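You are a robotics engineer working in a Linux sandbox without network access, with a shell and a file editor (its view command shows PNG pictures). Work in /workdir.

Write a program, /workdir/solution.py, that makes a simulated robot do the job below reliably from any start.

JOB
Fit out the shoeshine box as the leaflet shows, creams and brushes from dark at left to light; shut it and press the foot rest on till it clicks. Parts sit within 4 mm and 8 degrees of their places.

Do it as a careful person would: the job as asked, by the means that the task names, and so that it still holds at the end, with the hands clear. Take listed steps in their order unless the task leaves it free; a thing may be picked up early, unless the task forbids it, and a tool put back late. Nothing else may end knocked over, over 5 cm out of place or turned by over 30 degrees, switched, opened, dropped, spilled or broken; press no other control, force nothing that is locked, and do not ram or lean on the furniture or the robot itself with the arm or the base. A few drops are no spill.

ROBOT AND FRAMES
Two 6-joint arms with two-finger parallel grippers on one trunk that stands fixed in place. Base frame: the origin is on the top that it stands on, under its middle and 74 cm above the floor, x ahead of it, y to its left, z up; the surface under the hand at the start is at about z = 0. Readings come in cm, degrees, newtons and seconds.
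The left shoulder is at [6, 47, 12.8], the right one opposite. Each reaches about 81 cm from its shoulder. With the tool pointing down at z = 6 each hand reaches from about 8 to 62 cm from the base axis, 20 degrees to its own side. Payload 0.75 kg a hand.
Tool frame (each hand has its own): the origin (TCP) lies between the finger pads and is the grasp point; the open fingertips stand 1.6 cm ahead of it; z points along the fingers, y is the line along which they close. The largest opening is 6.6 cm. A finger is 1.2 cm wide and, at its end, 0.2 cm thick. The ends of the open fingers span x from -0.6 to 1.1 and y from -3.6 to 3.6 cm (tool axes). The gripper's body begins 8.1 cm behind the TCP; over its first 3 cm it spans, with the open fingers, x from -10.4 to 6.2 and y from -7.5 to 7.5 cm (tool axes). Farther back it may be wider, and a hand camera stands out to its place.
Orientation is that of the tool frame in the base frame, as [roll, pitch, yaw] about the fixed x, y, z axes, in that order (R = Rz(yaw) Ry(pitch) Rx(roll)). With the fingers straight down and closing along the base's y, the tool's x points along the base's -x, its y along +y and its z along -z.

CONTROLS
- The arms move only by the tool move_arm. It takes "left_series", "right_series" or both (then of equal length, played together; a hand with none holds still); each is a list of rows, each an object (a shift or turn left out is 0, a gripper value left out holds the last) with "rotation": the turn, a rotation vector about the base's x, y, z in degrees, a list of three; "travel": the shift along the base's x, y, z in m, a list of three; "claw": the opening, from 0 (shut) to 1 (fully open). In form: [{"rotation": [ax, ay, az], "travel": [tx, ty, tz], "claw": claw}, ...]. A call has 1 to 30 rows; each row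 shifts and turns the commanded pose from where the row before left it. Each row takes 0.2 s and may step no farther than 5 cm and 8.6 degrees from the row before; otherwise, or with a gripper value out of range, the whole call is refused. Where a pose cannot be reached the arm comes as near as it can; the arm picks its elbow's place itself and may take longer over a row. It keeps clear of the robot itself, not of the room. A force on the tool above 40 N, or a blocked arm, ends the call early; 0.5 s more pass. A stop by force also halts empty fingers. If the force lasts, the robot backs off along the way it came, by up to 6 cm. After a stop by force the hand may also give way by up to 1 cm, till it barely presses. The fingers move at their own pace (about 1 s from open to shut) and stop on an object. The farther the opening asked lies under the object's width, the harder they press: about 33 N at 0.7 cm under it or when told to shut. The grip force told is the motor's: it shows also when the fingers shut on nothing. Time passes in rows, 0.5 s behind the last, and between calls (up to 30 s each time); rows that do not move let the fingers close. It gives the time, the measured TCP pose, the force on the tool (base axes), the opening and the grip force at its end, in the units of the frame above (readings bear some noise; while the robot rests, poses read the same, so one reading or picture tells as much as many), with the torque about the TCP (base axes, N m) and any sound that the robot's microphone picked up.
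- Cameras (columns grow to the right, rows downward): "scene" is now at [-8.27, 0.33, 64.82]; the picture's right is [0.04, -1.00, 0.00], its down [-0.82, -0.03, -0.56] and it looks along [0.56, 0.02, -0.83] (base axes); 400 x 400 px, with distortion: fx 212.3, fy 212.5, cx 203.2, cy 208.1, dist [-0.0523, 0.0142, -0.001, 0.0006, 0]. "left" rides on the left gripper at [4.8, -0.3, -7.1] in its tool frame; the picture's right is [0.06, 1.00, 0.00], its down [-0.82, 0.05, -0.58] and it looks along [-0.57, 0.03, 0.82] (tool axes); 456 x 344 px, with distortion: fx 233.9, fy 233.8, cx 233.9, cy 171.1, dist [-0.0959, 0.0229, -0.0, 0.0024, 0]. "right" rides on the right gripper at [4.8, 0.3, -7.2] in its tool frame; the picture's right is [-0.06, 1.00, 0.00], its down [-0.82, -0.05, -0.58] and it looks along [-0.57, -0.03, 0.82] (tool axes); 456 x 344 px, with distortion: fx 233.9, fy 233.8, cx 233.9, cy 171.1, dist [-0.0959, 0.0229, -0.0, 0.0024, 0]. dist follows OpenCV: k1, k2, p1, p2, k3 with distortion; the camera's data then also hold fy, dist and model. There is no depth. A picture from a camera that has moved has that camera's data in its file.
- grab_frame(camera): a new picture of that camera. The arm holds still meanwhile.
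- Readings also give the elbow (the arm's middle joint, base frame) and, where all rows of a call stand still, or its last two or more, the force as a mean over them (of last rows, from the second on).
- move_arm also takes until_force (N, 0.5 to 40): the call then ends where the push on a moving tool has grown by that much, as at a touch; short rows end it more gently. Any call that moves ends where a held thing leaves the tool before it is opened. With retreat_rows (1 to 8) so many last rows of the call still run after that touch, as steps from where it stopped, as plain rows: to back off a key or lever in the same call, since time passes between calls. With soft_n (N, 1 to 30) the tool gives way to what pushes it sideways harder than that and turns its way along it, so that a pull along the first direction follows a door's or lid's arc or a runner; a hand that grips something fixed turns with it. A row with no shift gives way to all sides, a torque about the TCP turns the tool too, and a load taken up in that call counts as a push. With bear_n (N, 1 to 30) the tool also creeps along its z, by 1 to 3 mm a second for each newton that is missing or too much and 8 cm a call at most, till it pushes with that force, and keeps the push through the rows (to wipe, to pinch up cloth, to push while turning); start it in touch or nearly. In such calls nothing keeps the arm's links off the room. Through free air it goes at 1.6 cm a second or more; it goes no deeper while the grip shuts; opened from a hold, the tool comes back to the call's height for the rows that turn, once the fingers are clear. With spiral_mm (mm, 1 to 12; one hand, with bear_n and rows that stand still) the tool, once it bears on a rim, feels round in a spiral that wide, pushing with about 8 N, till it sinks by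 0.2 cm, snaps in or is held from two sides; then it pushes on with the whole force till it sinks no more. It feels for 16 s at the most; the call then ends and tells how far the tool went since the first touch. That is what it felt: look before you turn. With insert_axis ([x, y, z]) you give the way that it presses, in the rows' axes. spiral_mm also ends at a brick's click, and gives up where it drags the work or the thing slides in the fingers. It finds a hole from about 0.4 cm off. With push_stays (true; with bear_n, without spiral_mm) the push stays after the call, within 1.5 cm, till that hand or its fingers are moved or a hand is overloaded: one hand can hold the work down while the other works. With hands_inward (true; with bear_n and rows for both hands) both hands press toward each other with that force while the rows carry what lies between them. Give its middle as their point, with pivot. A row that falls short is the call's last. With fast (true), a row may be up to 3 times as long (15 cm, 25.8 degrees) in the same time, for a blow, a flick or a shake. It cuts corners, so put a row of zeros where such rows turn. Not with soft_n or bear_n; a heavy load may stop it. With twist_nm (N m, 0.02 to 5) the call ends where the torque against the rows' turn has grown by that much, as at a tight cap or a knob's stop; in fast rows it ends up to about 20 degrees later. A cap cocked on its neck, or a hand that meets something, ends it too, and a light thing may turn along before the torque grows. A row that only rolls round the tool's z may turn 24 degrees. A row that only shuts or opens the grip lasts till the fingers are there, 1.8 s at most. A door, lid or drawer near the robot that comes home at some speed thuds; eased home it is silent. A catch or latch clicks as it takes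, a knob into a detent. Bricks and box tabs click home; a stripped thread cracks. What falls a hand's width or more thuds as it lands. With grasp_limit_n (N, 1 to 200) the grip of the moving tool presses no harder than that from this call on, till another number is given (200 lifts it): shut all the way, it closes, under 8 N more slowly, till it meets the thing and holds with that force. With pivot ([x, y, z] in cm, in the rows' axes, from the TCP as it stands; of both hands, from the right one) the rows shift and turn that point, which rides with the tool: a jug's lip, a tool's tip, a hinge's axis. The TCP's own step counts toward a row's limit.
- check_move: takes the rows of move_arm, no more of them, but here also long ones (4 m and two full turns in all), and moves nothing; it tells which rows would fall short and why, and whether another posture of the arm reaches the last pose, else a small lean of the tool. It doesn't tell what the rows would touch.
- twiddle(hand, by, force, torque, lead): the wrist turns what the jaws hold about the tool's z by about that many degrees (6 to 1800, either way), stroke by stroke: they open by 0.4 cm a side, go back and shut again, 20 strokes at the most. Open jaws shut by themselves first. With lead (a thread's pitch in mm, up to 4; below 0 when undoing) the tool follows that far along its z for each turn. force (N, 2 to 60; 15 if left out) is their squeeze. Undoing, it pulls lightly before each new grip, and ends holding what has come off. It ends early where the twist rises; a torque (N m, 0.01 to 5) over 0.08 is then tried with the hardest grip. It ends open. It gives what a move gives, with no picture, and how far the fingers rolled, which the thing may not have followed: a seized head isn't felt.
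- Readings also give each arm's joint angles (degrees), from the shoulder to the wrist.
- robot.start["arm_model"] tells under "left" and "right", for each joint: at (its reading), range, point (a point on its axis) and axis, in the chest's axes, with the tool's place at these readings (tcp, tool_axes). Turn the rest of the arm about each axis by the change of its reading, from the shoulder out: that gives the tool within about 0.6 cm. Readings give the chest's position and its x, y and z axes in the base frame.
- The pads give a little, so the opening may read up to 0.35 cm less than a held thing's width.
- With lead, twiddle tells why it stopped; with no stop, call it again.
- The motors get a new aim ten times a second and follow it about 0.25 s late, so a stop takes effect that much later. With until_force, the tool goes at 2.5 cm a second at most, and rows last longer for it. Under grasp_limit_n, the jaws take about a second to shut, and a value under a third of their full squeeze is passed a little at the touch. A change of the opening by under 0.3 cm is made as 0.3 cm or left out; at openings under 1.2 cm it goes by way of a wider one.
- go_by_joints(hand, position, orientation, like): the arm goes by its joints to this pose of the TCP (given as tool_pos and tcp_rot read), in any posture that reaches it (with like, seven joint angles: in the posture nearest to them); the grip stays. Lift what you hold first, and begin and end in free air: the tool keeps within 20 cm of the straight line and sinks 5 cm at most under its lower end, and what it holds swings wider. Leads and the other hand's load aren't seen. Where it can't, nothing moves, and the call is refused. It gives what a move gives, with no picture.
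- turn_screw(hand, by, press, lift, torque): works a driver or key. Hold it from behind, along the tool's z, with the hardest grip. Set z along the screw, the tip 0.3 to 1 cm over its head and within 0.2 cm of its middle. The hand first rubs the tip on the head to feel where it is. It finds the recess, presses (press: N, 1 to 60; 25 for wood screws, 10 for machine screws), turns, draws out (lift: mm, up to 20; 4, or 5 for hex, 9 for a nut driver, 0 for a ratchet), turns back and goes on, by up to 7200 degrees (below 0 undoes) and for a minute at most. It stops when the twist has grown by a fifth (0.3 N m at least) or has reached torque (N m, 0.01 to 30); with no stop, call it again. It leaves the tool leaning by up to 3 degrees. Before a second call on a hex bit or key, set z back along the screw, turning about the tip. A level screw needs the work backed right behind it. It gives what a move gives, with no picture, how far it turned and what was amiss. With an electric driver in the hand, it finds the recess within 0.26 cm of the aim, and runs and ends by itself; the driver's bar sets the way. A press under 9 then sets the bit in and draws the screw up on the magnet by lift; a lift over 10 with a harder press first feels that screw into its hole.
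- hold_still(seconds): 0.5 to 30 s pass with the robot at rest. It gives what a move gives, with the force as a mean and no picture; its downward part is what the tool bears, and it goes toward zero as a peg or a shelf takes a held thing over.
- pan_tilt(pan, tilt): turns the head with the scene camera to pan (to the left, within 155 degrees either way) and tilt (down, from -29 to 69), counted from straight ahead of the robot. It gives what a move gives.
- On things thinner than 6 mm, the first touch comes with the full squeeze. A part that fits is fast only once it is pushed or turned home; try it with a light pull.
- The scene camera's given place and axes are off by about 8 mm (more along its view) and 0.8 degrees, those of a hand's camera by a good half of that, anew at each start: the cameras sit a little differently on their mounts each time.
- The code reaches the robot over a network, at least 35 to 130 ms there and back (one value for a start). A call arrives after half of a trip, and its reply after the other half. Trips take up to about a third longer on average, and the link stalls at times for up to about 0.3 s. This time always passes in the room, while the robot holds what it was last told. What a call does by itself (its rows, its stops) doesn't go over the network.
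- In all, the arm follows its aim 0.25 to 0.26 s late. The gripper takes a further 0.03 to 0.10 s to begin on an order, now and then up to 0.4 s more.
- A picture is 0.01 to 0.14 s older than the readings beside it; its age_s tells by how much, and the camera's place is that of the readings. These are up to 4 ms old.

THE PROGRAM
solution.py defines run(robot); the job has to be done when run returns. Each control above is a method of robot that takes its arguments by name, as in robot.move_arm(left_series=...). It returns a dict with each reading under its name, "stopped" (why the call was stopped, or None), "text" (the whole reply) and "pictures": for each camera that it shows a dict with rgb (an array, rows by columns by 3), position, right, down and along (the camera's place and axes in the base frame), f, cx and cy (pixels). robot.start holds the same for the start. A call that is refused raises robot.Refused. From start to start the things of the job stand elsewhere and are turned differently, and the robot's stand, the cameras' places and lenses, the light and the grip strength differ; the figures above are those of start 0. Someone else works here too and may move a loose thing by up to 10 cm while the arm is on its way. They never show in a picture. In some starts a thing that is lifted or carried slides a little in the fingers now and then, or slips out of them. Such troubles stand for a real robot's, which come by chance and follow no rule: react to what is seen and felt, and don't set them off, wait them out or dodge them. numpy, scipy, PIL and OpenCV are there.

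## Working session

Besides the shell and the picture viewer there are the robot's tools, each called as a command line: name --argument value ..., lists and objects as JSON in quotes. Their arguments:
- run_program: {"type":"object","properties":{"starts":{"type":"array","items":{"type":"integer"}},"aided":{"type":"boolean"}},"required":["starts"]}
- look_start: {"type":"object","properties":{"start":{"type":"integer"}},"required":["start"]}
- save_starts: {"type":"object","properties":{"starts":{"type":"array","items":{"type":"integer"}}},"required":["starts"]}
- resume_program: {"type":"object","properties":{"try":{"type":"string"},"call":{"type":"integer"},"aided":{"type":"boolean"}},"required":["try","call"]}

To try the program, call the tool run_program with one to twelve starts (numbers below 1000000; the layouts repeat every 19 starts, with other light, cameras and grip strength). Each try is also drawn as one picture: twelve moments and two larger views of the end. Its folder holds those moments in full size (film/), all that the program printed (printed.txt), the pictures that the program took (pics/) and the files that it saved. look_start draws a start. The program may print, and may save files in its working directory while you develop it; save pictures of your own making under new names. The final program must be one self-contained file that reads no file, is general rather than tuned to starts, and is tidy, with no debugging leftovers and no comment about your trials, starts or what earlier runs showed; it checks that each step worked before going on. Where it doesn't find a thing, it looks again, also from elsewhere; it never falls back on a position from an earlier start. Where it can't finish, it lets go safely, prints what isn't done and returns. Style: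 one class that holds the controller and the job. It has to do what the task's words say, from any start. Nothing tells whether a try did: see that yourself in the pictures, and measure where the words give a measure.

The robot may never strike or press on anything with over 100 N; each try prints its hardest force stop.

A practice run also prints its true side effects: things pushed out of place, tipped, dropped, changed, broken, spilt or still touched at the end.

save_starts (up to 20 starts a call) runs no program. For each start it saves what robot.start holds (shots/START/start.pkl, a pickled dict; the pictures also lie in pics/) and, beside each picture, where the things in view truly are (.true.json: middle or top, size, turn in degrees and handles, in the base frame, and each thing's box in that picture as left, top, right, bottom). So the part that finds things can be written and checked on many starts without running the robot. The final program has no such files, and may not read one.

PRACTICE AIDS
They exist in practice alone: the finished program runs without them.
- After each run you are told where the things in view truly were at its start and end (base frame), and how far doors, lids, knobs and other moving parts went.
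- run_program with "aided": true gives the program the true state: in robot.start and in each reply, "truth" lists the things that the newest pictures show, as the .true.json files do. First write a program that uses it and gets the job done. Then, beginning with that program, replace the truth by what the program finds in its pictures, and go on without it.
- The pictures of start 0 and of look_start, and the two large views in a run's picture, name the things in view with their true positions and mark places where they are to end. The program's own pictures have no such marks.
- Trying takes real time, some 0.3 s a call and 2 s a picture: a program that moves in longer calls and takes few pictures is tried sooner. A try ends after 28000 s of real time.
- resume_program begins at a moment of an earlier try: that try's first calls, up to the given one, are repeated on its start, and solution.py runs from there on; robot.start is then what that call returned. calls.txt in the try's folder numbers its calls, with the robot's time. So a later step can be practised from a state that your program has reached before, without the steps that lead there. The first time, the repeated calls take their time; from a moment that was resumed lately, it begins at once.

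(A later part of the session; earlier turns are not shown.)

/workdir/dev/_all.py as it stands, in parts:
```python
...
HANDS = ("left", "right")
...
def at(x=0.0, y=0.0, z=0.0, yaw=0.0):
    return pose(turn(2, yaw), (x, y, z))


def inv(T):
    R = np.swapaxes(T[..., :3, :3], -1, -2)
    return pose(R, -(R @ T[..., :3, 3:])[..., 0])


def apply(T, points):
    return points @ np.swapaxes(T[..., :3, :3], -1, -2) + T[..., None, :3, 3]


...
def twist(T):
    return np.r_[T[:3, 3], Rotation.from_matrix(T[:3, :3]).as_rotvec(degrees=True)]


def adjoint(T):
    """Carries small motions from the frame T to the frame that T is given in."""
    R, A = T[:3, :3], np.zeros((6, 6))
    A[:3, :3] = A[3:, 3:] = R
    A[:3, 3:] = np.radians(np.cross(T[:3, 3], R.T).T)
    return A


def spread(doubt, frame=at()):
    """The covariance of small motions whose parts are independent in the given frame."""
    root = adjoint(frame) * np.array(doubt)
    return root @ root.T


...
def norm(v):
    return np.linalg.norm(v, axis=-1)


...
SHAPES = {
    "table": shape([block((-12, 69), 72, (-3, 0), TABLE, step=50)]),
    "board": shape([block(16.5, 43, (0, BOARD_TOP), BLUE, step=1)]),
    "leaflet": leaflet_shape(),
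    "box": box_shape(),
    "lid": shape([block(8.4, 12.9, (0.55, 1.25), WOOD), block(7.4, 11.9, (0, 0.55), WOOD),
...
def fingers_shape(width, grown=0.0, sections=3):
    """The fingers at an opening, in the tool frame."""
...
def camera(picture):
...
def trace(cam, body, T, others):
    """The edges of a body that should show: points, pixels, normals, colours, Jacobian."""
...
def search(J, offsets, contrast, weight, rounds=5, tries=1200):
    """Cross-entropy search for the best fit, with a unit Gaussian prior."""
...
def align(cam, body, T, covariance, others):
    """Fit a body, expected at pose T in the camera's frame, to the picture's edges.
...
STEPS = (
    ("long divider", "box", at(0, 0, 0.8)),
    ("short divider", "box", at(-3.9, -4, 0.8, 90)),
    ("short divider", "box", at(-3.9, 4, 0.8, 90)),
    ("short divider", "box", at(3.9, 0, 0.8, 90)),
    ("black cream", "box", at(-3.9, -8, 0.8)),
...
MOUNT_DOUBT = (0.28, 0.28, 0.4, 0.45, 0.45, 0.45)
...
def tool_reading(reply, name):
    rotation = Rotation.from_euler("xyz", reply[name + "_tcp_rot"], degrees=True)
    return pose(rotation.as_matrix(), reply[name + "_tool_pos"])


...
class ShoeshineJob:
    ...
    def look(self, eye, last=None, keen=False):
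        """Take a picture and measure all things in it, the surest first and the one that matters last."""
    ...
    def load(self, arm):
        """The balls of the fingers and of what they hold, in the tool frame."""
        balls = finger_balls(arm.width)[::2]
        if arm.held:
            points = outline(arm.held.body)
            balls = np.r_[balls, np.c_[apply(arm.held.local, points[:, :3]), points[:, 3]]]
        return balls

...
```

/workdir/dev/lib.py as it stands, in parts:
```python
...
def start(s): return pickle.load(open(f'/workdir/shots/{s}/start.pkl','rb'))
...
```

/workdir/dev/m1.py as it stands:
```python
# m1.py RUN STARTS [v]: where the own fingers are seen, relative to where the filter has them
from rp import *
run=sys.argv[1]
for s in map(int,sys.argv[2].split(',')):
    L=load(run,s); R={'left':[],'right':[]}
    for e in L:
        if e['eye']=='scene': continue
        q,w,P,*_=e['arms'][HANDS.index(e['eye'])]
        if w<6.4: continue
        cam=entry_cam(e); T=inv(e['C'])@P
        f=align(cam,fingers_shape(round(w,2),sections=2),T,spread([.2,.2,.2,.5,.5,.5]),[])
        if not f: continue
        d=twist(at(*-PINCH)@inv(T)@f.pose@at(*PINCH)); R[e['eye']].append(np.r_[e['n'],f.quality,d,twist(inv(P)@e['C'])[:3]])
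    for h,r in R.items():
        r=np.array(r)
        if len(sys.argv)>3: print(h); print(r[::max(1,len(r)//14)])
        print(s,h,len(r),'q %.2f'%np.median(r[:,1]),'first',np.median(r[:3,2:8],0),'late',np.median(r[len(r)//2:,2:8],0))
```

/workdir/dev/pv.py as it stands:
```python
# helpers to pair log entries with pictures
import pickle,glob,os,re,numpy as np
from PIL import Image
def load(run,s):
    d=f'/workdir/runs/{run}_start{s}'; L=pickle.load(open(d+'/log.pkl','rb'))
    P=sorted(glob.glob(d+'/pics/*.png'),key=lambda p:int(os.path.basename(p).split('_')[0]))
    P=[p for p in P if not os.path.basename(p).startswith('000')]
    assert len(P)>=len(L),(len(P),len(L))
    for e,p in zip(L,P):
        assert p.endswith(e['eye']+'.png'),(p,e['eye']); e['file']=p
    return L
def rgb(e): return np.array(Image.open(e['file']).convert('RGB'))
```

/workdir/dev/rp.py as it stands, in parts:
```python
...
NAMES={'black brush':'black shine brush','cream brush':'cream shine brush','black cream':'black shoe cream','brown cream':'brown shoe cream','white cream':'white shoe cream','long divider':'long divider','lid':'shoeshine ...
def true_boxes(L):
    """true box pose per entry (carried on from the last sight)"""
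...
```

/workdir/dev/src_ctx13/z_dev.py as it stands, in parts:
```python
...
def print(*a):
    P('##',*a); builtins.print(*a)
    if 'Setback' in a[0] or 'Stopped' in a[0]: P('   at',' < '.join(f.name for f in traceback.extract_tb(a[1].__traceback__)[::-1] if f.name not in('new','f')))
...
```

View /workdir/pics/m.png

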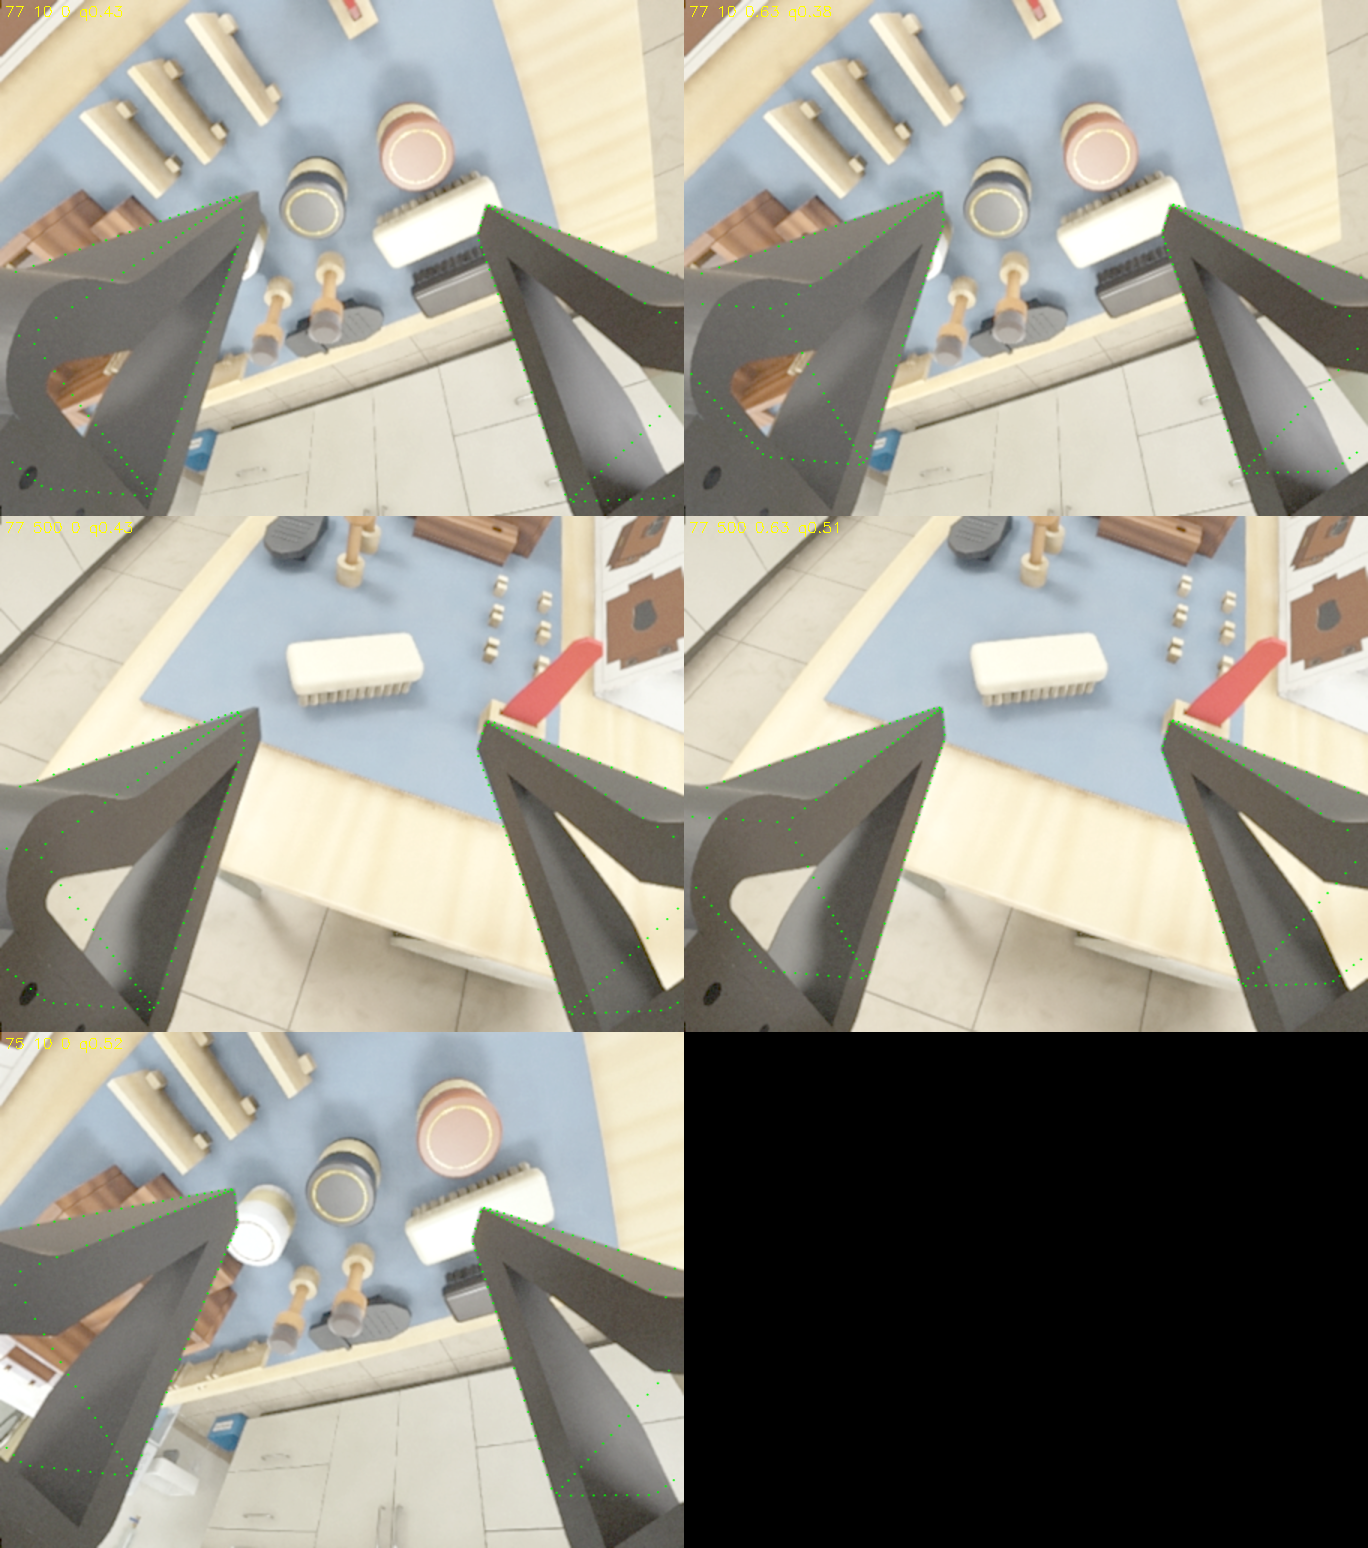

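```bash
cd /workdir
ls shots | tr '\n' ' '; df -h /workdir | tail -1
```

```text
0 1 10 11 12 13 14 15 16 17 18 2 3 4 5 6 7 8 9 /dev/vda        252G  3.2G   78G   4% /
```

save_starts --starts '[500,501,502,503,504,505,506,507,508,509,510,511,512,513,514,515,516,517,518,519]'

```text
shots/500: start.pkl, pics/000_scene.true.json, pics/000_right.true.json, pics/000_left.true.json
shots/501: start.pkl, pics/000_scene.true.json, pics/000_right.true.json, pics/000_left.true.json
shots/502: start.pkl, pics/000_scene.true.json, pics/000_right.true.json, pics/000_left.true.json
shots/503: start.pkl, pics/000_scene.true.json, pics/000_right.true.json, pics/000_left.true.json
shots/504: start.pkl, pics/000_scene.true.json, pics/000_right.true.json, pics/000_left.true.json
shots/505: start.pkl, pics/000_scene.true.json, pics/000_right.true.json, pics/000_left.true.json
shots/506: start.pkl, pics/000_scene.true.json, pics/000_right.true.json, pics/000_left.true.json
shots/507: start.pkl, pics/000_scene.true.json, pics/000_right.true.json, pics/000_left.true.json
shots/508: start.pkl, pics/000_scene.true.json, pics/000_right.true.json, pics/000_left.true.json
shots/509: start.pkl, pics/000_scene.true.json, pics/000_right.true.json, pics/000_left.true.json
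shots/510: start.pkl, pics/000_scene.true.json, pics/000_right.true.json, pics/000_left.true.json
shots/511: start.pkl, pics/000_scene.true.json, pics/000_right.true.json, pics/000_left.true.json
shots/512: start.pkl, pics/000_scene.true.json, pics/000_right.true.json, pics/000_left.true.json
shots/513: start.pkl, pics/000_scene.true.json, pics/000_right.true.json, pics/000_left.true.json
shots/514: start.pkl, pics/000_scene.true.json, pics/000_right.true.json, pics/000_left.true.json
shots/515: start.pkl, pics/000_scene.true.json, pics/000_right.true.json, pics/000_left.true.json
shots/516: start.pkl, pics/000_scene.true.json, pics/000_right.true.json, pics/000_left.true.json
shots/517: start.pkl, pics/000_scene.true.json, pics/000_right.true.json, pics/000_left.true.json
shots/518: start.pkl, pics/000_scene.true.json, pics/000_right.true.json, pics/000_left.true.json
shots/519: start.pkl, pics/000_scene.true.json, pics/000_right.true.json, pics/000_left.true.json
```

save_starts --starts '[520,521,522,523,524,525,526,527,528,529,530,531,532,533,534,535,536,537,538,77]'

```text
shots/520: start.pkl, pics/000_scene.true.json, pics/000_right.true.json, pics/000_left.true.json
shots/521: start.pkl, pics/000_scene.true.json, pics/000_right.true.json, pics/000_left.true.json
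shots/522: start.pkl, pics/000_scene.true.json, pics/000_right.true.json, pics/000_left.true.json
shots/523: start.pkl, pics/000_scene.true.json, pics/000_right.true.json, pics/000_left.true.json
shots/524: start.pkl, pics/000_scene.true.json, pics/000_right.true.json, pics/000_left.true.json
shots/525: start.pkl, pics/000_scene.true.json, pics/000_right.true.json, pics/000_left.true.json
shots/526: start.pkl, pics/000_scene.true.json, pics/000_right.true.json, pics/000_left.true.json
shots/527: start.pkl, pics/000_scene.true.json, pics/000_right.true.json, pics/000_left.true.json
shots/528: start.pkl, pics/000_scene.true.json, pics/000_right.true.json, pics/000_left.true.json
shots/529: start.pkl, pics/000_scene.true.json, pics/000_right.true.json, pics/000_left.true.json
shots/530: start.pkl, pics/000_scene.true.json, pics/000_right.true.json, pics/000_left.true.json
shots/531: start.pkl, pics/000_scene.true.json, pics/000_right.true.json, pics/000_left.true.json
shots/532: start.pkl, pics/000_scene.true.json, pics/000_right.true.json, pics/000_left.true.json
shots/533: start.pkl, pics/000_scene.true.json, pics/000_right.true.json, pics/000_left.true.json
shots/534: start.pkl, pics/000_scene.true.json, pics/000_right.true.json, pics/000_left.true.json
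shots/535: start.pkl, pics/000_scene.true.json, pics/000_right.true.json, pics/000_left.true.json
shots/536: start.pkl, pics/000_scene.true.json, pics/000_right.true.json, pics/000_left.true.json
shots/537: start.pkl, pics/000_scene.true.json, pics/000_right.true.json, pics/000_left.true.json
shots/538: start.pkl, pics/000_scene.true.json, pics/000_right.true.json, pics/000_left.true.json
shots/77: start.pkl, pics/000_scene.true.json, pics/000_right.true.json, pics/000_left.true.json
```

```bash
cd /workdir/dev && cat > m3.py <<'EOF'
from rp import *
import time
def step(cam,B,T):
    e=trace(cam,B,T,[]); side=(e.colour[1]!=ROBOT)*1.0-(e.colour[0]!=ROBOT)
    out=[]
    for d in (2,-2):
        c,r=np.round(e.pixel+d*side[:,None]*e.normal).astype(int).T
        out.append(np.log(cam.image[r,c].mean(1)))
    return (out[0]-out[1])[side!=0].mean()
S=sorted(int(x) for x in os.listdir('../shots'))
res={}
for s in S[int(sys.argv[1])::2]:
    st=start(s)
    for h in HANDS:
        cam=camera(st['pictures'][h]); M=inv(tool_reading(st,h))@cam.given; B=fingers_shape(round(st[h+'_gripper_width'],2),sections=2)
        A=adjoint(M); C=A@spread(MOUNT_DOUBT)@A.T+spread([.02]*3+[.1]*3)
        fits=[]; t=time.time()
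        for d in [(0,0,0)]+list(np.r_[np.eye(3),-np.eye(3)]*(.4,.4,.6)):
            f=align(cam,B,inv(M@at(*d)),C,[])
            if f: fits.append((step(cam,B,f.pose),f.quality,twist(inv(M)@inv(f.pose))))
        b=max(fits,key=lambda f:f[0]); res[s,h]=fits
        near=sum(norm(f[2][:3]-b[2][:3])<.2 for f in fits)
        bad=norm(fits[0][2][:3]-b[2][:3])>.2
        if bad or near<5: print(s,h,'single %.2f q%.2f'%fits[0][:2],fits[0][2],'best %.2f q%.2f'%b[:2],b[2],near,'BAD' if bad else '',np.array([f[0] for f in fits]))
pickle.dump(res,open('/tmp/m3_%s.pkl'%sys.argv[1],'wb'))
B=np.array([max(f,key=lambda f:f[0])[2] for f in res.values()]); print(len(B),B.mean(0),B.std(0),time.time()-t)
EOF
python3 m3.py 0 > /tmp/a.txt & python3 m3.py 1 > /tmp/b.txt; wait; cat /tmp/a.txt /tmp/b.txt
```

```text
10 right single 0.39 q0.41 [ 0.07  0.21  1.18 -0.16  0.09 -0.69] best 0.80 q0.73 [ 0.27  0.03  1.65 -0.28 -0.18 -0.16] 2 BAD [0.39 0.8  0.36 0.8  0.35 0.25 0.22]
500 left single 0.64 q0.47 [ 0.12 -0.14 -0.05 -0.09 -0.77  0.75] best 0.71 q0.46 [-0.28  0.04 -0.82 -0.17 -0.17 -0.2 ] 3 BAD [0.64 0.64 0.69 0.66 0.7  0.66 0.71]
504 right single 0.87 q0.63 [-0.15 -0.52  1.04 -0.28 -0.19 -0.08] best 0.92 q0.74 [-0.17 -0.59  1.14 -0.49  0.05  0.03] 4  [0.87 0.4  0.4  0.92 0.91 0.92 0.45]
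508 right single 0.56 q0.37 [ 0.22 -0.15 -0.21 -0.18  0.34  0.27] best 0.67 q0.51 [ 0.27 -0.06 -0.4  -0.   -0.21 -0.1 ] 3 BAD [0.56 0.67 0.56 0.66 0.58 0.55 0.67]
528 right single 0.59 q0.39 [ 0.01 -0.72 -0.61  0.38  0.38  0.26] best 0.67 q0.48 [ 0.12 -0.64 -0.72  0.67 -0.48 -0.03] 3  [0.59 0.19 0.13 0.19 0.08 0.59 0.67]
536 left single 0.35 q0.40 [-0.2   0.81  0.14 -0.31 -0.36  0.73] best 0.80 q0.62 [-0.43  0.48  0.93 -0.51 -0.12  0.1 ] 3 BAD [0.35 0.15 0.8  0.8  0.79 0.16 0.15]
60 [ 0.01 -0.08  0.15 -0.25  0.02 -0.02] [0.26 0.27 0.51 0.25 0.21 0.28] 0.16858983039855957
9 left single 0.82 q0.64 [-0.1   0.38  0.88 -0.47  0.57 -0.51] best 0.85 q0.63 [-0.09  0.38  0.9  -0.44  0.51 -0.55] 4  [0.82 0.59 0.85 0.82 0.84 0.06 0.18]
77 left single 0.67 q0.47 [-0.28 -0.43  0.17 -0.19 -0.59  1.07] best 0.79 q0.47 [-0.68 -0.23 -0.6  -0.22  0.08  0.1 ] 3 BAD [0.67 0.6  0.49 0.65 0.79 0.79 0.79]
507 right single 0.77 q0.60 [ 0.45  0.39  0.8  -0.45 -0.01  0.25] best 0.79 q0.61 [ 0.46  0.38  0.84 -0.42 -0.11  0.22] 4  [0.77 0.79 0.79 0.77 0.47 0.3  0.2 ]
515 left single 1.06 q0.67 [ 0.01 -0.38  1.26 -0.03  0.05 -0.22] best 1.06 q0.67 [ 0.01 -0.38  1.26 -0.03  0.05 -0.22] 4  [1.06 1.06 0.41 1.06 0.45 1.06 0.38]
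517 left single 0.72 q0.41 [ 0.1   0.18 -1.22 -0.38 -0.06  0.22] best 0.72 q0.41 [ 0.1   0.18 -1.22 -0.38 -0.06  0.22] 3  [0.72 0.62 0.62 0.61 0.71 0.62 0.71]
58 [ 0.06 -0.06  0.08 -0.19  0.06  0.01] [0.32 0.27 0.57 0.2  0.17 0.28] 0.45937347412109375
```

```bash
cd /workdir && sed -n '/STEP 8 cream brush/,/STEP 9/p' runs/027_start78/dev.txt | cut -c1-150; sed -n '/STEP 0 /,/STEP 0 /p' runs/027_start74/dev.txt | cut -c1-170 | head -20; cat dev/x3.py
```

```text
STEP 8 cream brush call 391 clock 696.4 cpu 62
 plan left 1.41 p[56.3 39.4  4.7] z[-0.   -0.17 -0.98] cam[ 0.   1.  -0.2] [ -5.  35.  73. -11.  71.  90.]
  look 395 scene box 0.69 | None None bad: []
  look 396 left box 0.69 | q 0.67 [56.31 37.23  0.89  0.03 -0.   -0.61] bad: ['dauber']
  look 398 left box 0.68 | q 0.68 [56.31 37.23  0.87 -0.01 -0.02 -0.57] bad: []
  shut 400 left 3.9
 holds 400 left width 3.9 miss [-0.07 -0.03 -0.04  0.05  0.1   0.49]
  look 402 left box 0.69 | q 0.57 [55.92 37.05  3.63 -0.55  0.53 -0.72] bad: []
 put left [ 0.12  0.    0.71  0.   -6.    0.  ] p[50.6  7.6  6.1] z[ 0.1  -0.17 -0.98] cam[ 0.   1.  -0.2] [-40.  47.  49.  -4.  73.  52.]
  look 406 right box 0.69 | q 0.61 [ 0.14 -0.33  9.05  0.01 -6.46 -0.23] bad: []
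  look 407 left box 0.64 | q 0.52 [ 0.09 -0.34  9.01 -0.18 -6.55 -0.29] bad: []
    glide 408 [-0.12  0.09  7.46  0.86 -4.9   0.05] F [7.4, -6.6, 1.2] 3.9
    glide 409 [ 0.14 -0.03  4.62 -0.13 -5.58 -0.1 ] F [7.8, -6.2, 0.5] 3.9
  look 410 right box 0.71 | q 0.74 [ 0.17  0.04  4.66  0.08 -5.6  -0.07] bad: []
  look 411 left box 0.59 | q 0.71 [ 0.15  0.1   4.65 -0.   -5.8  -0.03] bad: []
    glide 412 [ 0.11  0.13  1.94 -0.02 -5.92  0.36] F [3.2, -2.3, -0.3] 3.9
  look 413 right box 0.72 | q 0.79 [ 0.11  0.16  1.95  0.06 -5.93  0.36] bad: []
  look 414 left box 0.51 | q 0.88 [ 0.1   0.24  1.95 -0.01 -5.98  0.39] bad: []
    glide 415 [ 0.13  0.16  1.   -0.06 -6.19  0.3 ] F [3.2, -1.8, 0.2] 3.9
    glide 416 [ 0.05  0.12  2.05  0.02 -6.   -0.41] F [-5.2, 4.2, -2.4] 3.9
    glide 417 [ 0.05  0.11  0.87 -0.19 -6.29 -0.39] F [2.3, -2.2, 0.3] 3.9
    glide 418 [ 0.24  0.1   2.32  0.23 -6.1   0.01] F [-5.4, 5.7, -2.7] 3.9
    glide 419 [ 0.4  -0.01  1.28  0.03 -6.39  0.14] F [1.9, -1.4, 0.5] 3.9
    glide 420 [ 0.27  0.02  1.84  0.13 -6.   -0.01] F [5.7, -3.9, -0.3] 3.9
    glide 421 [ 0.28 -0.03  1.22 -0.07 -6.19  0.01] F [4.1, -3.3, 0.7] 3.9
    glide 422 [ 0.07  0.06  1.64  0.24 -5.71  0.03] F [0.4, 0.3, -1.7] 3.89
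    glide 423 [-0.03  0.11  0.6   0.14 -5.71  0.  ] F [7.1, -3.9, 1.2] 3.89
  look 426 right box 0.74 | q 0.95 [-0.09  0.31 -0.   -0.02  0.    0.48] bad: []
  look 427 left box 0.63 | q 0.93 [-0.11  0.32 -0.01  0.02 -0.01  0.74] bad: []
  look 430 right box 0.68 | q 0.82 [-0.08  0.38 -0.01 -0.02 -0.02  0.66] bad: []
  look 434 left box 0.70 | q 0.93 [-0.1   0.36 -0.01 -0.02 -0.01  0.83] bad: []
  sits False 1.24 [-0.1   0.36 -0.01 -0.02 -0.01  0.83]
  look 437 right box 0.65 | None None bad: []
  look 440 left box 0.67 | None None bad: []
STEP 8 cream brush call 440 clock 782.2 cpu 68
  look 443 right box 0.68 | q 0.69 [-0.08  0.4  -0.01 -0.24 -0.09  0.57] bad: []
  look 446 left box 0.69 | q 0.93 [-0.11  0.35 -0.   -0.25 -0.08  0.87] bad: []
  sits False 1.25 [-0.11  0.35 -0.   -0.25 -0.08  0.87]
STEP 9 lid call 446 clock 797.8 cpu 69
STEP 0 long divider call 23 clock 55.9 cpu 11
 plan right 5.00 p[63.2 -9.4  4.6] z[ 0.1   0.86 -0.5 ] cam[-0.1 -0.5 -0.9] [ 20.  64.  38.  62.  61. -87.]
  look 27 scene box 0.60 | None None bad: []
  look 28 right box 0.71 | q 0.65 [63.5  -1.05  0.89  0.06 -0.05 -0.09] bad: []
  look 30 right box 0.78 | q 0.66 [63.51 -1.01  0.88  0.06  0.01  0.02] bad: []
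## Setback: the fingers do not get around the long divider
   at take_hold < pick_up < fetch < do_step < work
RECOVER 34
 forget 36 long divider [63.5 -1.   0.9  0.1  0.   0. ]
  look 37 scene box 0.60 | None None bad: []
  look 39 left box 0.75 | None None bad: []
  hint [63.6 -1.8  2.9]
  look 43 right box 0.60 | None None bad: []
  hint [63.6 -3.   2.9]
  look 46 right box 0.66 | None None bad: []
 adopt 46 right long divider [63.5 -1.8  0.9  0.   0.  -0.4] together sc229 c[63.5 -1.8  2.9] tilt 180 TRUE [([63.0, -1.7, 2.9], 0)]
STEP 0 long divider call 46 clock 109.8 cpu 22
STEP 0 long divider call 478 clock 836.2 cpu 67
  look 480 left box 0.73 | q 0.41 [ 0.07  0.    1.13  0.91 -1.31 -0.18] bad: []
  look 483 right box 0.67 | q 0.76 [ 0.03 -0.13  0.3   0.34 -0.3   0.03] bad: []
# true offsets of contents at last sight (box frame), and of the outer parts
from rp import *
run=sys.argv[1]
for d in sorted(glob.glob(f'/workdir/runs/{run}_start*')):
    s=int(d.split('start')[1]); L=load(run,s); Bs=true_boxes(L); last={}
    for e,B in zip(L,Bs):
        for t in e['truth'] or []:
            for st,(k,sup,pl) in enumerate(STEPS[:9]):
                if NAMES[k]==t['name']:
                    o=apply(inv(B@pl),np.array(t['centre']))[0]-SHAPES[k].centre
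                    if norm(o)<2: last[st]=(o,(t['yaw']+45)%90-45 if 'cream' not in k.split()[1] else 0,t['tilt'])
    print(s,' '.join('%d(%.2f%s%s)'%(st,norm(o),' z%.1f'%o[2] if abs(o[2])>.06 else '',' y%d t%d'%(y,t) if abs(y)>2 or t>1 else '') for st,(o,y,t) in sorted(last.items())))
```

```bash
cd /workdir/dev && cat > b1.py <<'EOF'
import re,glob,sys,numpy as np
np.set_printoptions(precision=2,suppress=True,linewidth=200)
def v(l): return np.array(re.search(r'\[([^\]]*)\]',l).group(1).split(),float)
R={}
for f in sorted(glob.glob('/workdir/runs/%s_start*/dev.txt'%sys.argv[1])):
    st=None
    for l in open(f):
        if l.startswith('STEP'): st=int(l.split()[1]); put=g=None; n=0
        elif l.startswith(' put'): put=v(l); n=0
        elif l.strip().startswith('glide'): g=v(l); n+=1
        elif l.startswith('  sits') and put is not None and g is not None and 4<=st<=8:
            R.setdefault(st,[]).append((f.split('/')[3],put,g,v(l),n)); put=None
for st,r in sorted(R.items()):
    P,G,S=(np.array([x[k] for x in r]) for k in (1,2,3))
    print(st,len(r),'miss at release',(G-P)[:,:3].mean(0),(G-P)[:,:3].std(0),'final',S[:,:2].mean(0),S[:,:2].std(0),'shift',(S-G)[:,:2].mean(0),(S-G)[:,:2].std(0),'max %.2f'%np.linalg.norm(S[:,:2],axis=1).max())
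    if len(sys.argv)>2 and st>=7:
        for n,p,g,s,k in r: print('   ',n,p[[0,2,4]],'at',g[[0,1,2,3,4,5]],'->',s[[0,1,5]],k)
EOF
python3 b1.py '02[567]' v
```

```text
4 27 miss at release [ 0.01 -0.02  0.1 ] [0.05 0.05 0.06] final [ 0.   -0.02] [0.06 0.08] shift [-0.01 -0.01] [0.03 0.05] max 0.18
5 27 miss at release [ 0.01 -0.    0.14] [0.07 0.06 0.12] final [0.04 0.02] [0.08 0.05] shift [0.03 0.02] [0.05 0.04] max 0.19
6 27 miss at release [0.01 0.01 0.14] [0.06 0.06 0.08] final [ 0.06 -0.02] [0.07 0.06] shift [ 0.05 -0.02] [0.04 0.04] max 0.17
7 27 miss at release [-0.02 -0.01  0.14] [0.05 0.07 0.1 ] final [-0.03  0.08] [0.07 0.09] shift [-0.14  0.08] [0.07 0.07] max 0.27
    025_start56 [ 0.12  0.71 -6.  ] at [ 0.2  -0.04  0.85 -0.05 -6.38  0.18] -> [ 0.02 -0.01 -1.11] 4
    025_start57 [ 0.12  1.11 -0.  ] at [  -0.01   -0.02    1.23    9.34    0.15 -179.69] -> [  -0.15    0.   -179.41] 10
    025_start58 [ 0.12  0.71 -6.  ] at [ 0.12 -0.15  0.82 -0.33 -6.1   0.19] -> [-0.08  0.02 -1.02] 4
    025_start59 [ 0.12  1.11 -0.  ] at [ -0.     0.1    1.38  -9.03  -0.17 179.55] -> [ -0.     0.08 179.97] 14
    025_start60 [ 0.12  1.11 -6.  ] at [ 0.14 -0.08  1.3   0.   -6.07 -0.03] -> [ 0.04 -0.06  1.01] 8
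    025_start61 [ 0.18  1.21 -9.  ] at [ 0.17 -0.    1.31  0.03 -9.1   0.12] -> [-0.11  0.01 -0.47] 4
    025_start62 [ 0.18  1.21 -0.  ] at [  0.15  -0.09   1.42 -14.44   0.21 179.38] -> [ -0.03   0.02 179.63] 6
    025_start63 [ 0.12  0.71 -6.  ] at [ 0.14 -0.05  0.91  0.21 -6.23 -0.02] -> [-0.08 -0.01 -1.3 ] 4
    025_start64 [ 0.12  0.71 -0.  ] at [   0.07    0.06    0.76    9.8     0.22 -179.62] -> [ -0.05   0.1  179.11] 6
    025_start65 [ 0.12  0.71 -6.  ] at [ 0.05  0.09  0.84 -0.04 -5.98  0.09] -> [-0.07  0.24 -1.01] 4
    026_start66 [ 0.12  0.71 -6.  ] at [ 0.11  0.03  0.79  0.03 -6.16  0.36] -> [-0.04  0.08 -0.62] 4
    026_start67 [ 0.12  0.71 -6.  ] at [ 0.03 -0.03  0.67 -0.16 -5.69  0.14] -> [-0.07  0.15  0.2 ] 6
    026_start68 [ 0.12  0.71 -6.  ] at [ 0.07  0.02  0.76 -0.01 -6.05 -0.03] -> [-0.11  0.2  -0.94] 6
    026_start69 [ 0.12  0.71 -6.  ] at [ 0.11  0.01  1.1   0.03 -6.03  0.15] -> [-0.02  0.15 -0.46] 8
    026_start70 [ 0.12  0.71 -6.  ] at [ 0.1  -0.09  0.81 -0.38 -6.05 -0.22] -> [-0.03  0.16 -0.41] 4
    026_start71 [ 0.12  0.71 -6.  ] at [ 0.17 -0.    0.95 -0.03 -6.09 -0.07] -> [ 0.02  0.14 -1.05] 4
    026_start72 [ 0.18  1.21 -9.  ] at [ 0.13  0.02  1.37  0.04 -9.05  0.08] -> [ 0.12  0.03 -0.58] 8
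    026_start73 [ 0.12  1.11 -6.  ] at [ 0.05  0.02  1.03  0.07 -6.03  0.16] -> [ 0.04  0.02 -0.43] 8
    027_start67 [ 0.12  0.71 -6.  ] at [ 0.19  0.03  0.91  0.09 -6.18  0.07] -> [-0.09  0.2  -2.33] 4
    027_start70 [ 0.18  1.21 -9.  ] at [ 0.15 -0.    1.41 -0.   -9.04 -0.2 ] -> [ 0.06  0.03 -0.62] 4
    027_start74 [ 0.18  1.21 -9.  ] at [ 0.2   0.03  1.37  0.04 -9.04  0.19] -> [0.08 0.04 0.54] 4
    027_start75 [ 0.12  0.71 -6.  ] at [ 0.2  -0.11  0.79 -0.35 -6.17  0.25] -> [ 0.   -0.05 -0.98] 4
    027_start77 [ 0.18  1.21 -9.  ] at [ 0.09 -0.01  1.42 -0.2  -9.09 -0.11] -> [ 0.04  0.08 -1.4 ] 6
    027_start78 [ 0.12  1.11 -6.  ] at [ 0.07  0.01  1.36  0.07 -5.98  0.21] -> [-0.12  0.02  0.78] 6
    027_start79 [ 0.12  0.71 -6.  ] at [ 0.08  0.11  0.88  0.3  -6.    0.02] -> [-0.1   0.25 -0.27] 10
    027_start80 [ 0.12  1.11 -6.  ] at [ 0.11  0.08  1.28  0.03 -5.98  0.09] -> [ 0.05  0.2  -0.09] 6
    027_start81 [ 0.18  1.21 -9.  ] at [ 0.11 -0.1   1.23 -0.19 -8.8   0.22] -> [-0.05 -0.01  0.43] 12
8 27 miss at release [ 0.02 -0.    0.12] [0.07 0.07 0.13] final [0.03 0.08] [0.09 0.1 ] shift [-0.12  0.08] [0.07 0.08] max 0.37
    025_start56 [ 0.12  0.71 -6.  ] at [ 0.15 -0.1   0.9   0.02 -6.21 -0.22] -> [0.04 0.04 0.88] 4
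    025_start57 [ 0.12  0.71 -0.  ] at [   0.18    0.05    0.97    9.8     0.19 -179.73] -> [   0.11    0.18 -178.87] 6
    025_start58 [ 0.12  0.71 -6.  ] at [ 0.15 -0.13  0.91 -0.27 -6.17  0.16] -> [ 0.13 -0.05  0.66] 4
    025_start59 [ 0.12  0.71 -0.  ] at [   0.18    0.03    1.05    9.65   -0.4  -179.56] -> [  -0.04    0.12 -179.16] 4
    025_start60 [ 0.12  0.71 -0.  ] at [   0.16   -0.08    1.07    9.67   -0.15 -179.73] -> [  -0.07   -0.01 -179.65] 8
    025_start61 [ 0.12  0.71 -0.  ] at [   0.23    0.04    1.08   10.02   -0.33 -179.58] -> [   0.15    0.13 -179.47] 6
    025_start62 [ 0.12  0.71 -6.  ] at [ 0.14 -0.06  0.84 -0.19 -6.25  0.11] -> [ 0.02 -0.04  0.88] 6
    025_start63 [ 0.12  0.71 -0.  ] at [   0.06    0.13    0.63    9.04    0.13 -179.59] -> [  -0.04    0.19 -179.42] 10
    025_start64 [ 0.12  0.71 -0.  ] at [   0.09   -0.08    0.84   10.1    -0.42 -179.68] -> [  -0.02   -0.01 -179.02] 4
    025_start65 [ 0.18  1.21 -0.  ] at [   0.21    0.      1.37   14.22   -0.33 -179.31] -> [  0.18  -0.01 179.71] 4
    026_start66 [ 0.12  0.71 -6.  ] at [ 0.25  0.01  0.67  0.15 -6.06  0.35] -> [0.03 0.11 1.51] 6
    026_start67 [ 0.12  0.31 -6.  ] at [ 0.21 -0.02  0.35 -0.11 -5.98  0.17] -> [ 0.18 -0.08  0.95] 6
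    026_start68 [ 0.12  0.71 -6.  ] at [ 0.12  0.07  0.64  0.   -6.1   0.01] -> [0.05 0.17 1.04] 4
    026_start69 [ 0.12  0.71 -6.  ] at [ 0.1   0.11  0.86 -0.02 -5.92 -0.06] -> [0.06 0.2  0.8 ] 10
    026_start70 [ 0.18  1.21 -9.  ] at [ 0.18 -0.03  1.32 -0.17 -9.    0.12] -> [0.03 0.07 0.56] 4
    026_start71 [ 0.12  0.71 -6.  ] at [ 0.18  0.07  0.75 -0.1  -6.16  0.21] -> [0.05 0.12 1.93] 8
    026_start72 [ 0.18  1.21 -9.  ] at [ 0.28 -0.06  1.49  0.02 -9.23  0.15] -> [ 0.1  -0.03 -0.78] 10
    026_start73 [ 0.12  0.71 -6.  ] at [ 0.02 -0.    0.74 -0.2  -5.98  0.07] -> [-0.09  0.02  0.07] 12
    027_start67 [ 0.12  0.71 -6.  ] at [ 0.06 -0.08  0.85 -0.22 -6.45  0.02] -> [-0.03 -0.11  0.79] 4
    027_start70 [ 0.18  1.21 -9.  ] at [ 0.29 -0.03  1.38 -0.29 -9.1   0.13] -> [ 0.17  0.03 -0.44] 4
    027_start74 [ 0.18  1.21 -9.  ] at [ 0.15 -0.14  1.23 -0.11 -8.89  0.18] -> [-0.01  0.1   0.81] 8
    027_start75 [ 0.12  0.71 -6.  ] at [ 0.17 -0.04  0.91 -0.25 -6.1   0.18] -> [-0.11  0.21  1.29] 6
    027_start77 [ 0.12  1.11 -6.  ] at [ 0.14  0.1   1.05  0.21 -5.99 -0.04] -> [ 0.11  0.11 -0.37] 6
    027_start78 [ 0.12  0.71 -6.  ] at [-0.03  0.11  0.6   0.14 -5.71  0.  ] -> [-0.1   0.36  0.83] 12
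    027_start79 [ 0.12  0.71 -6.  ] at [ 0.15  0.01  0.84 -0.16 -6.28  0.13] -> [0.   0.07 1.18] 4
    027_start80 [ 0.18  1.21 -9.  ] at [ 0.07  0.01  1.33  0.07 -8.88  0.01] -> [-0.09  0.   -0.96] 4
    027_start81 [ 0.12  0.71 -6.  ] at [ 0.17  0.08  0.87  0.06 -6.07 -0.02] -> [0.06 0.16 0.52] 10
```

```bash
cd /workdir/dev && cat > x4.py <<'EOF'
# signed true offsets of contents at last sight (box frame)
from rp import *
A={}
for d in sorted(glob.glob(f'/workdir/runs/{sys.argv[1]}_start*')):
    L=pickle.load(open(d+'/log.pkl','rb')); Bs=true_boxes(L); last={}
    for e,B in zip(L,Bs):
        for t in e['truth'] or []:
            for st,(k,sup,pl) in enumerate(STEPS[:9]):
                if NAMES[k]==t['name']:
                    o=apply(inv(B@pl),np.array(t['centre']))[0]-SHAPES[k].centre
                    if norm(o)<.9: last[st]=o
    for st,o in last.items(): A.setdefault(st,[]).append(o)
for st,o in sorted(A.items()): o=np.array(o); print(st,len(o),o.mean(0),o.std(0),'max %.2f'%norm(o).max())
EOF
python3 x4.py '02[567]'
```

```text
0 28 [-0.01 -0.02  0.  ] [0.04 0.06 0.  ] max 0.14
1 28 [-0.02  0.02  0.  ] [0.04 0.06 0.  ] max 0.14
2 27 [-0.03  0.01  0.  ] [0.05 0.06 0.  ] max 0.14
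3 27 [-0.02 -0.    0.  ] [0.05 0.06 0.  ] max 0.14
4 27 [-0.01 -0.02 -0.  ] [0.07 0.08 0.  ] max 0.22
5 27 [ 0.03 -0.01 -0.  ] [0.09 0.07 0.  ] max 0.22
6 27 [ 0.04 -0.02 -0.  ] [0.08 0.08 0.  ] max 0.24
7 27 [-0.03  0.02 -0.  ] [0.08 0.08 0.  ] max 0.22
8 27 [ 0.01  0.06 -0.  ] [0.09 0.11 0.  ] max 0.32
```

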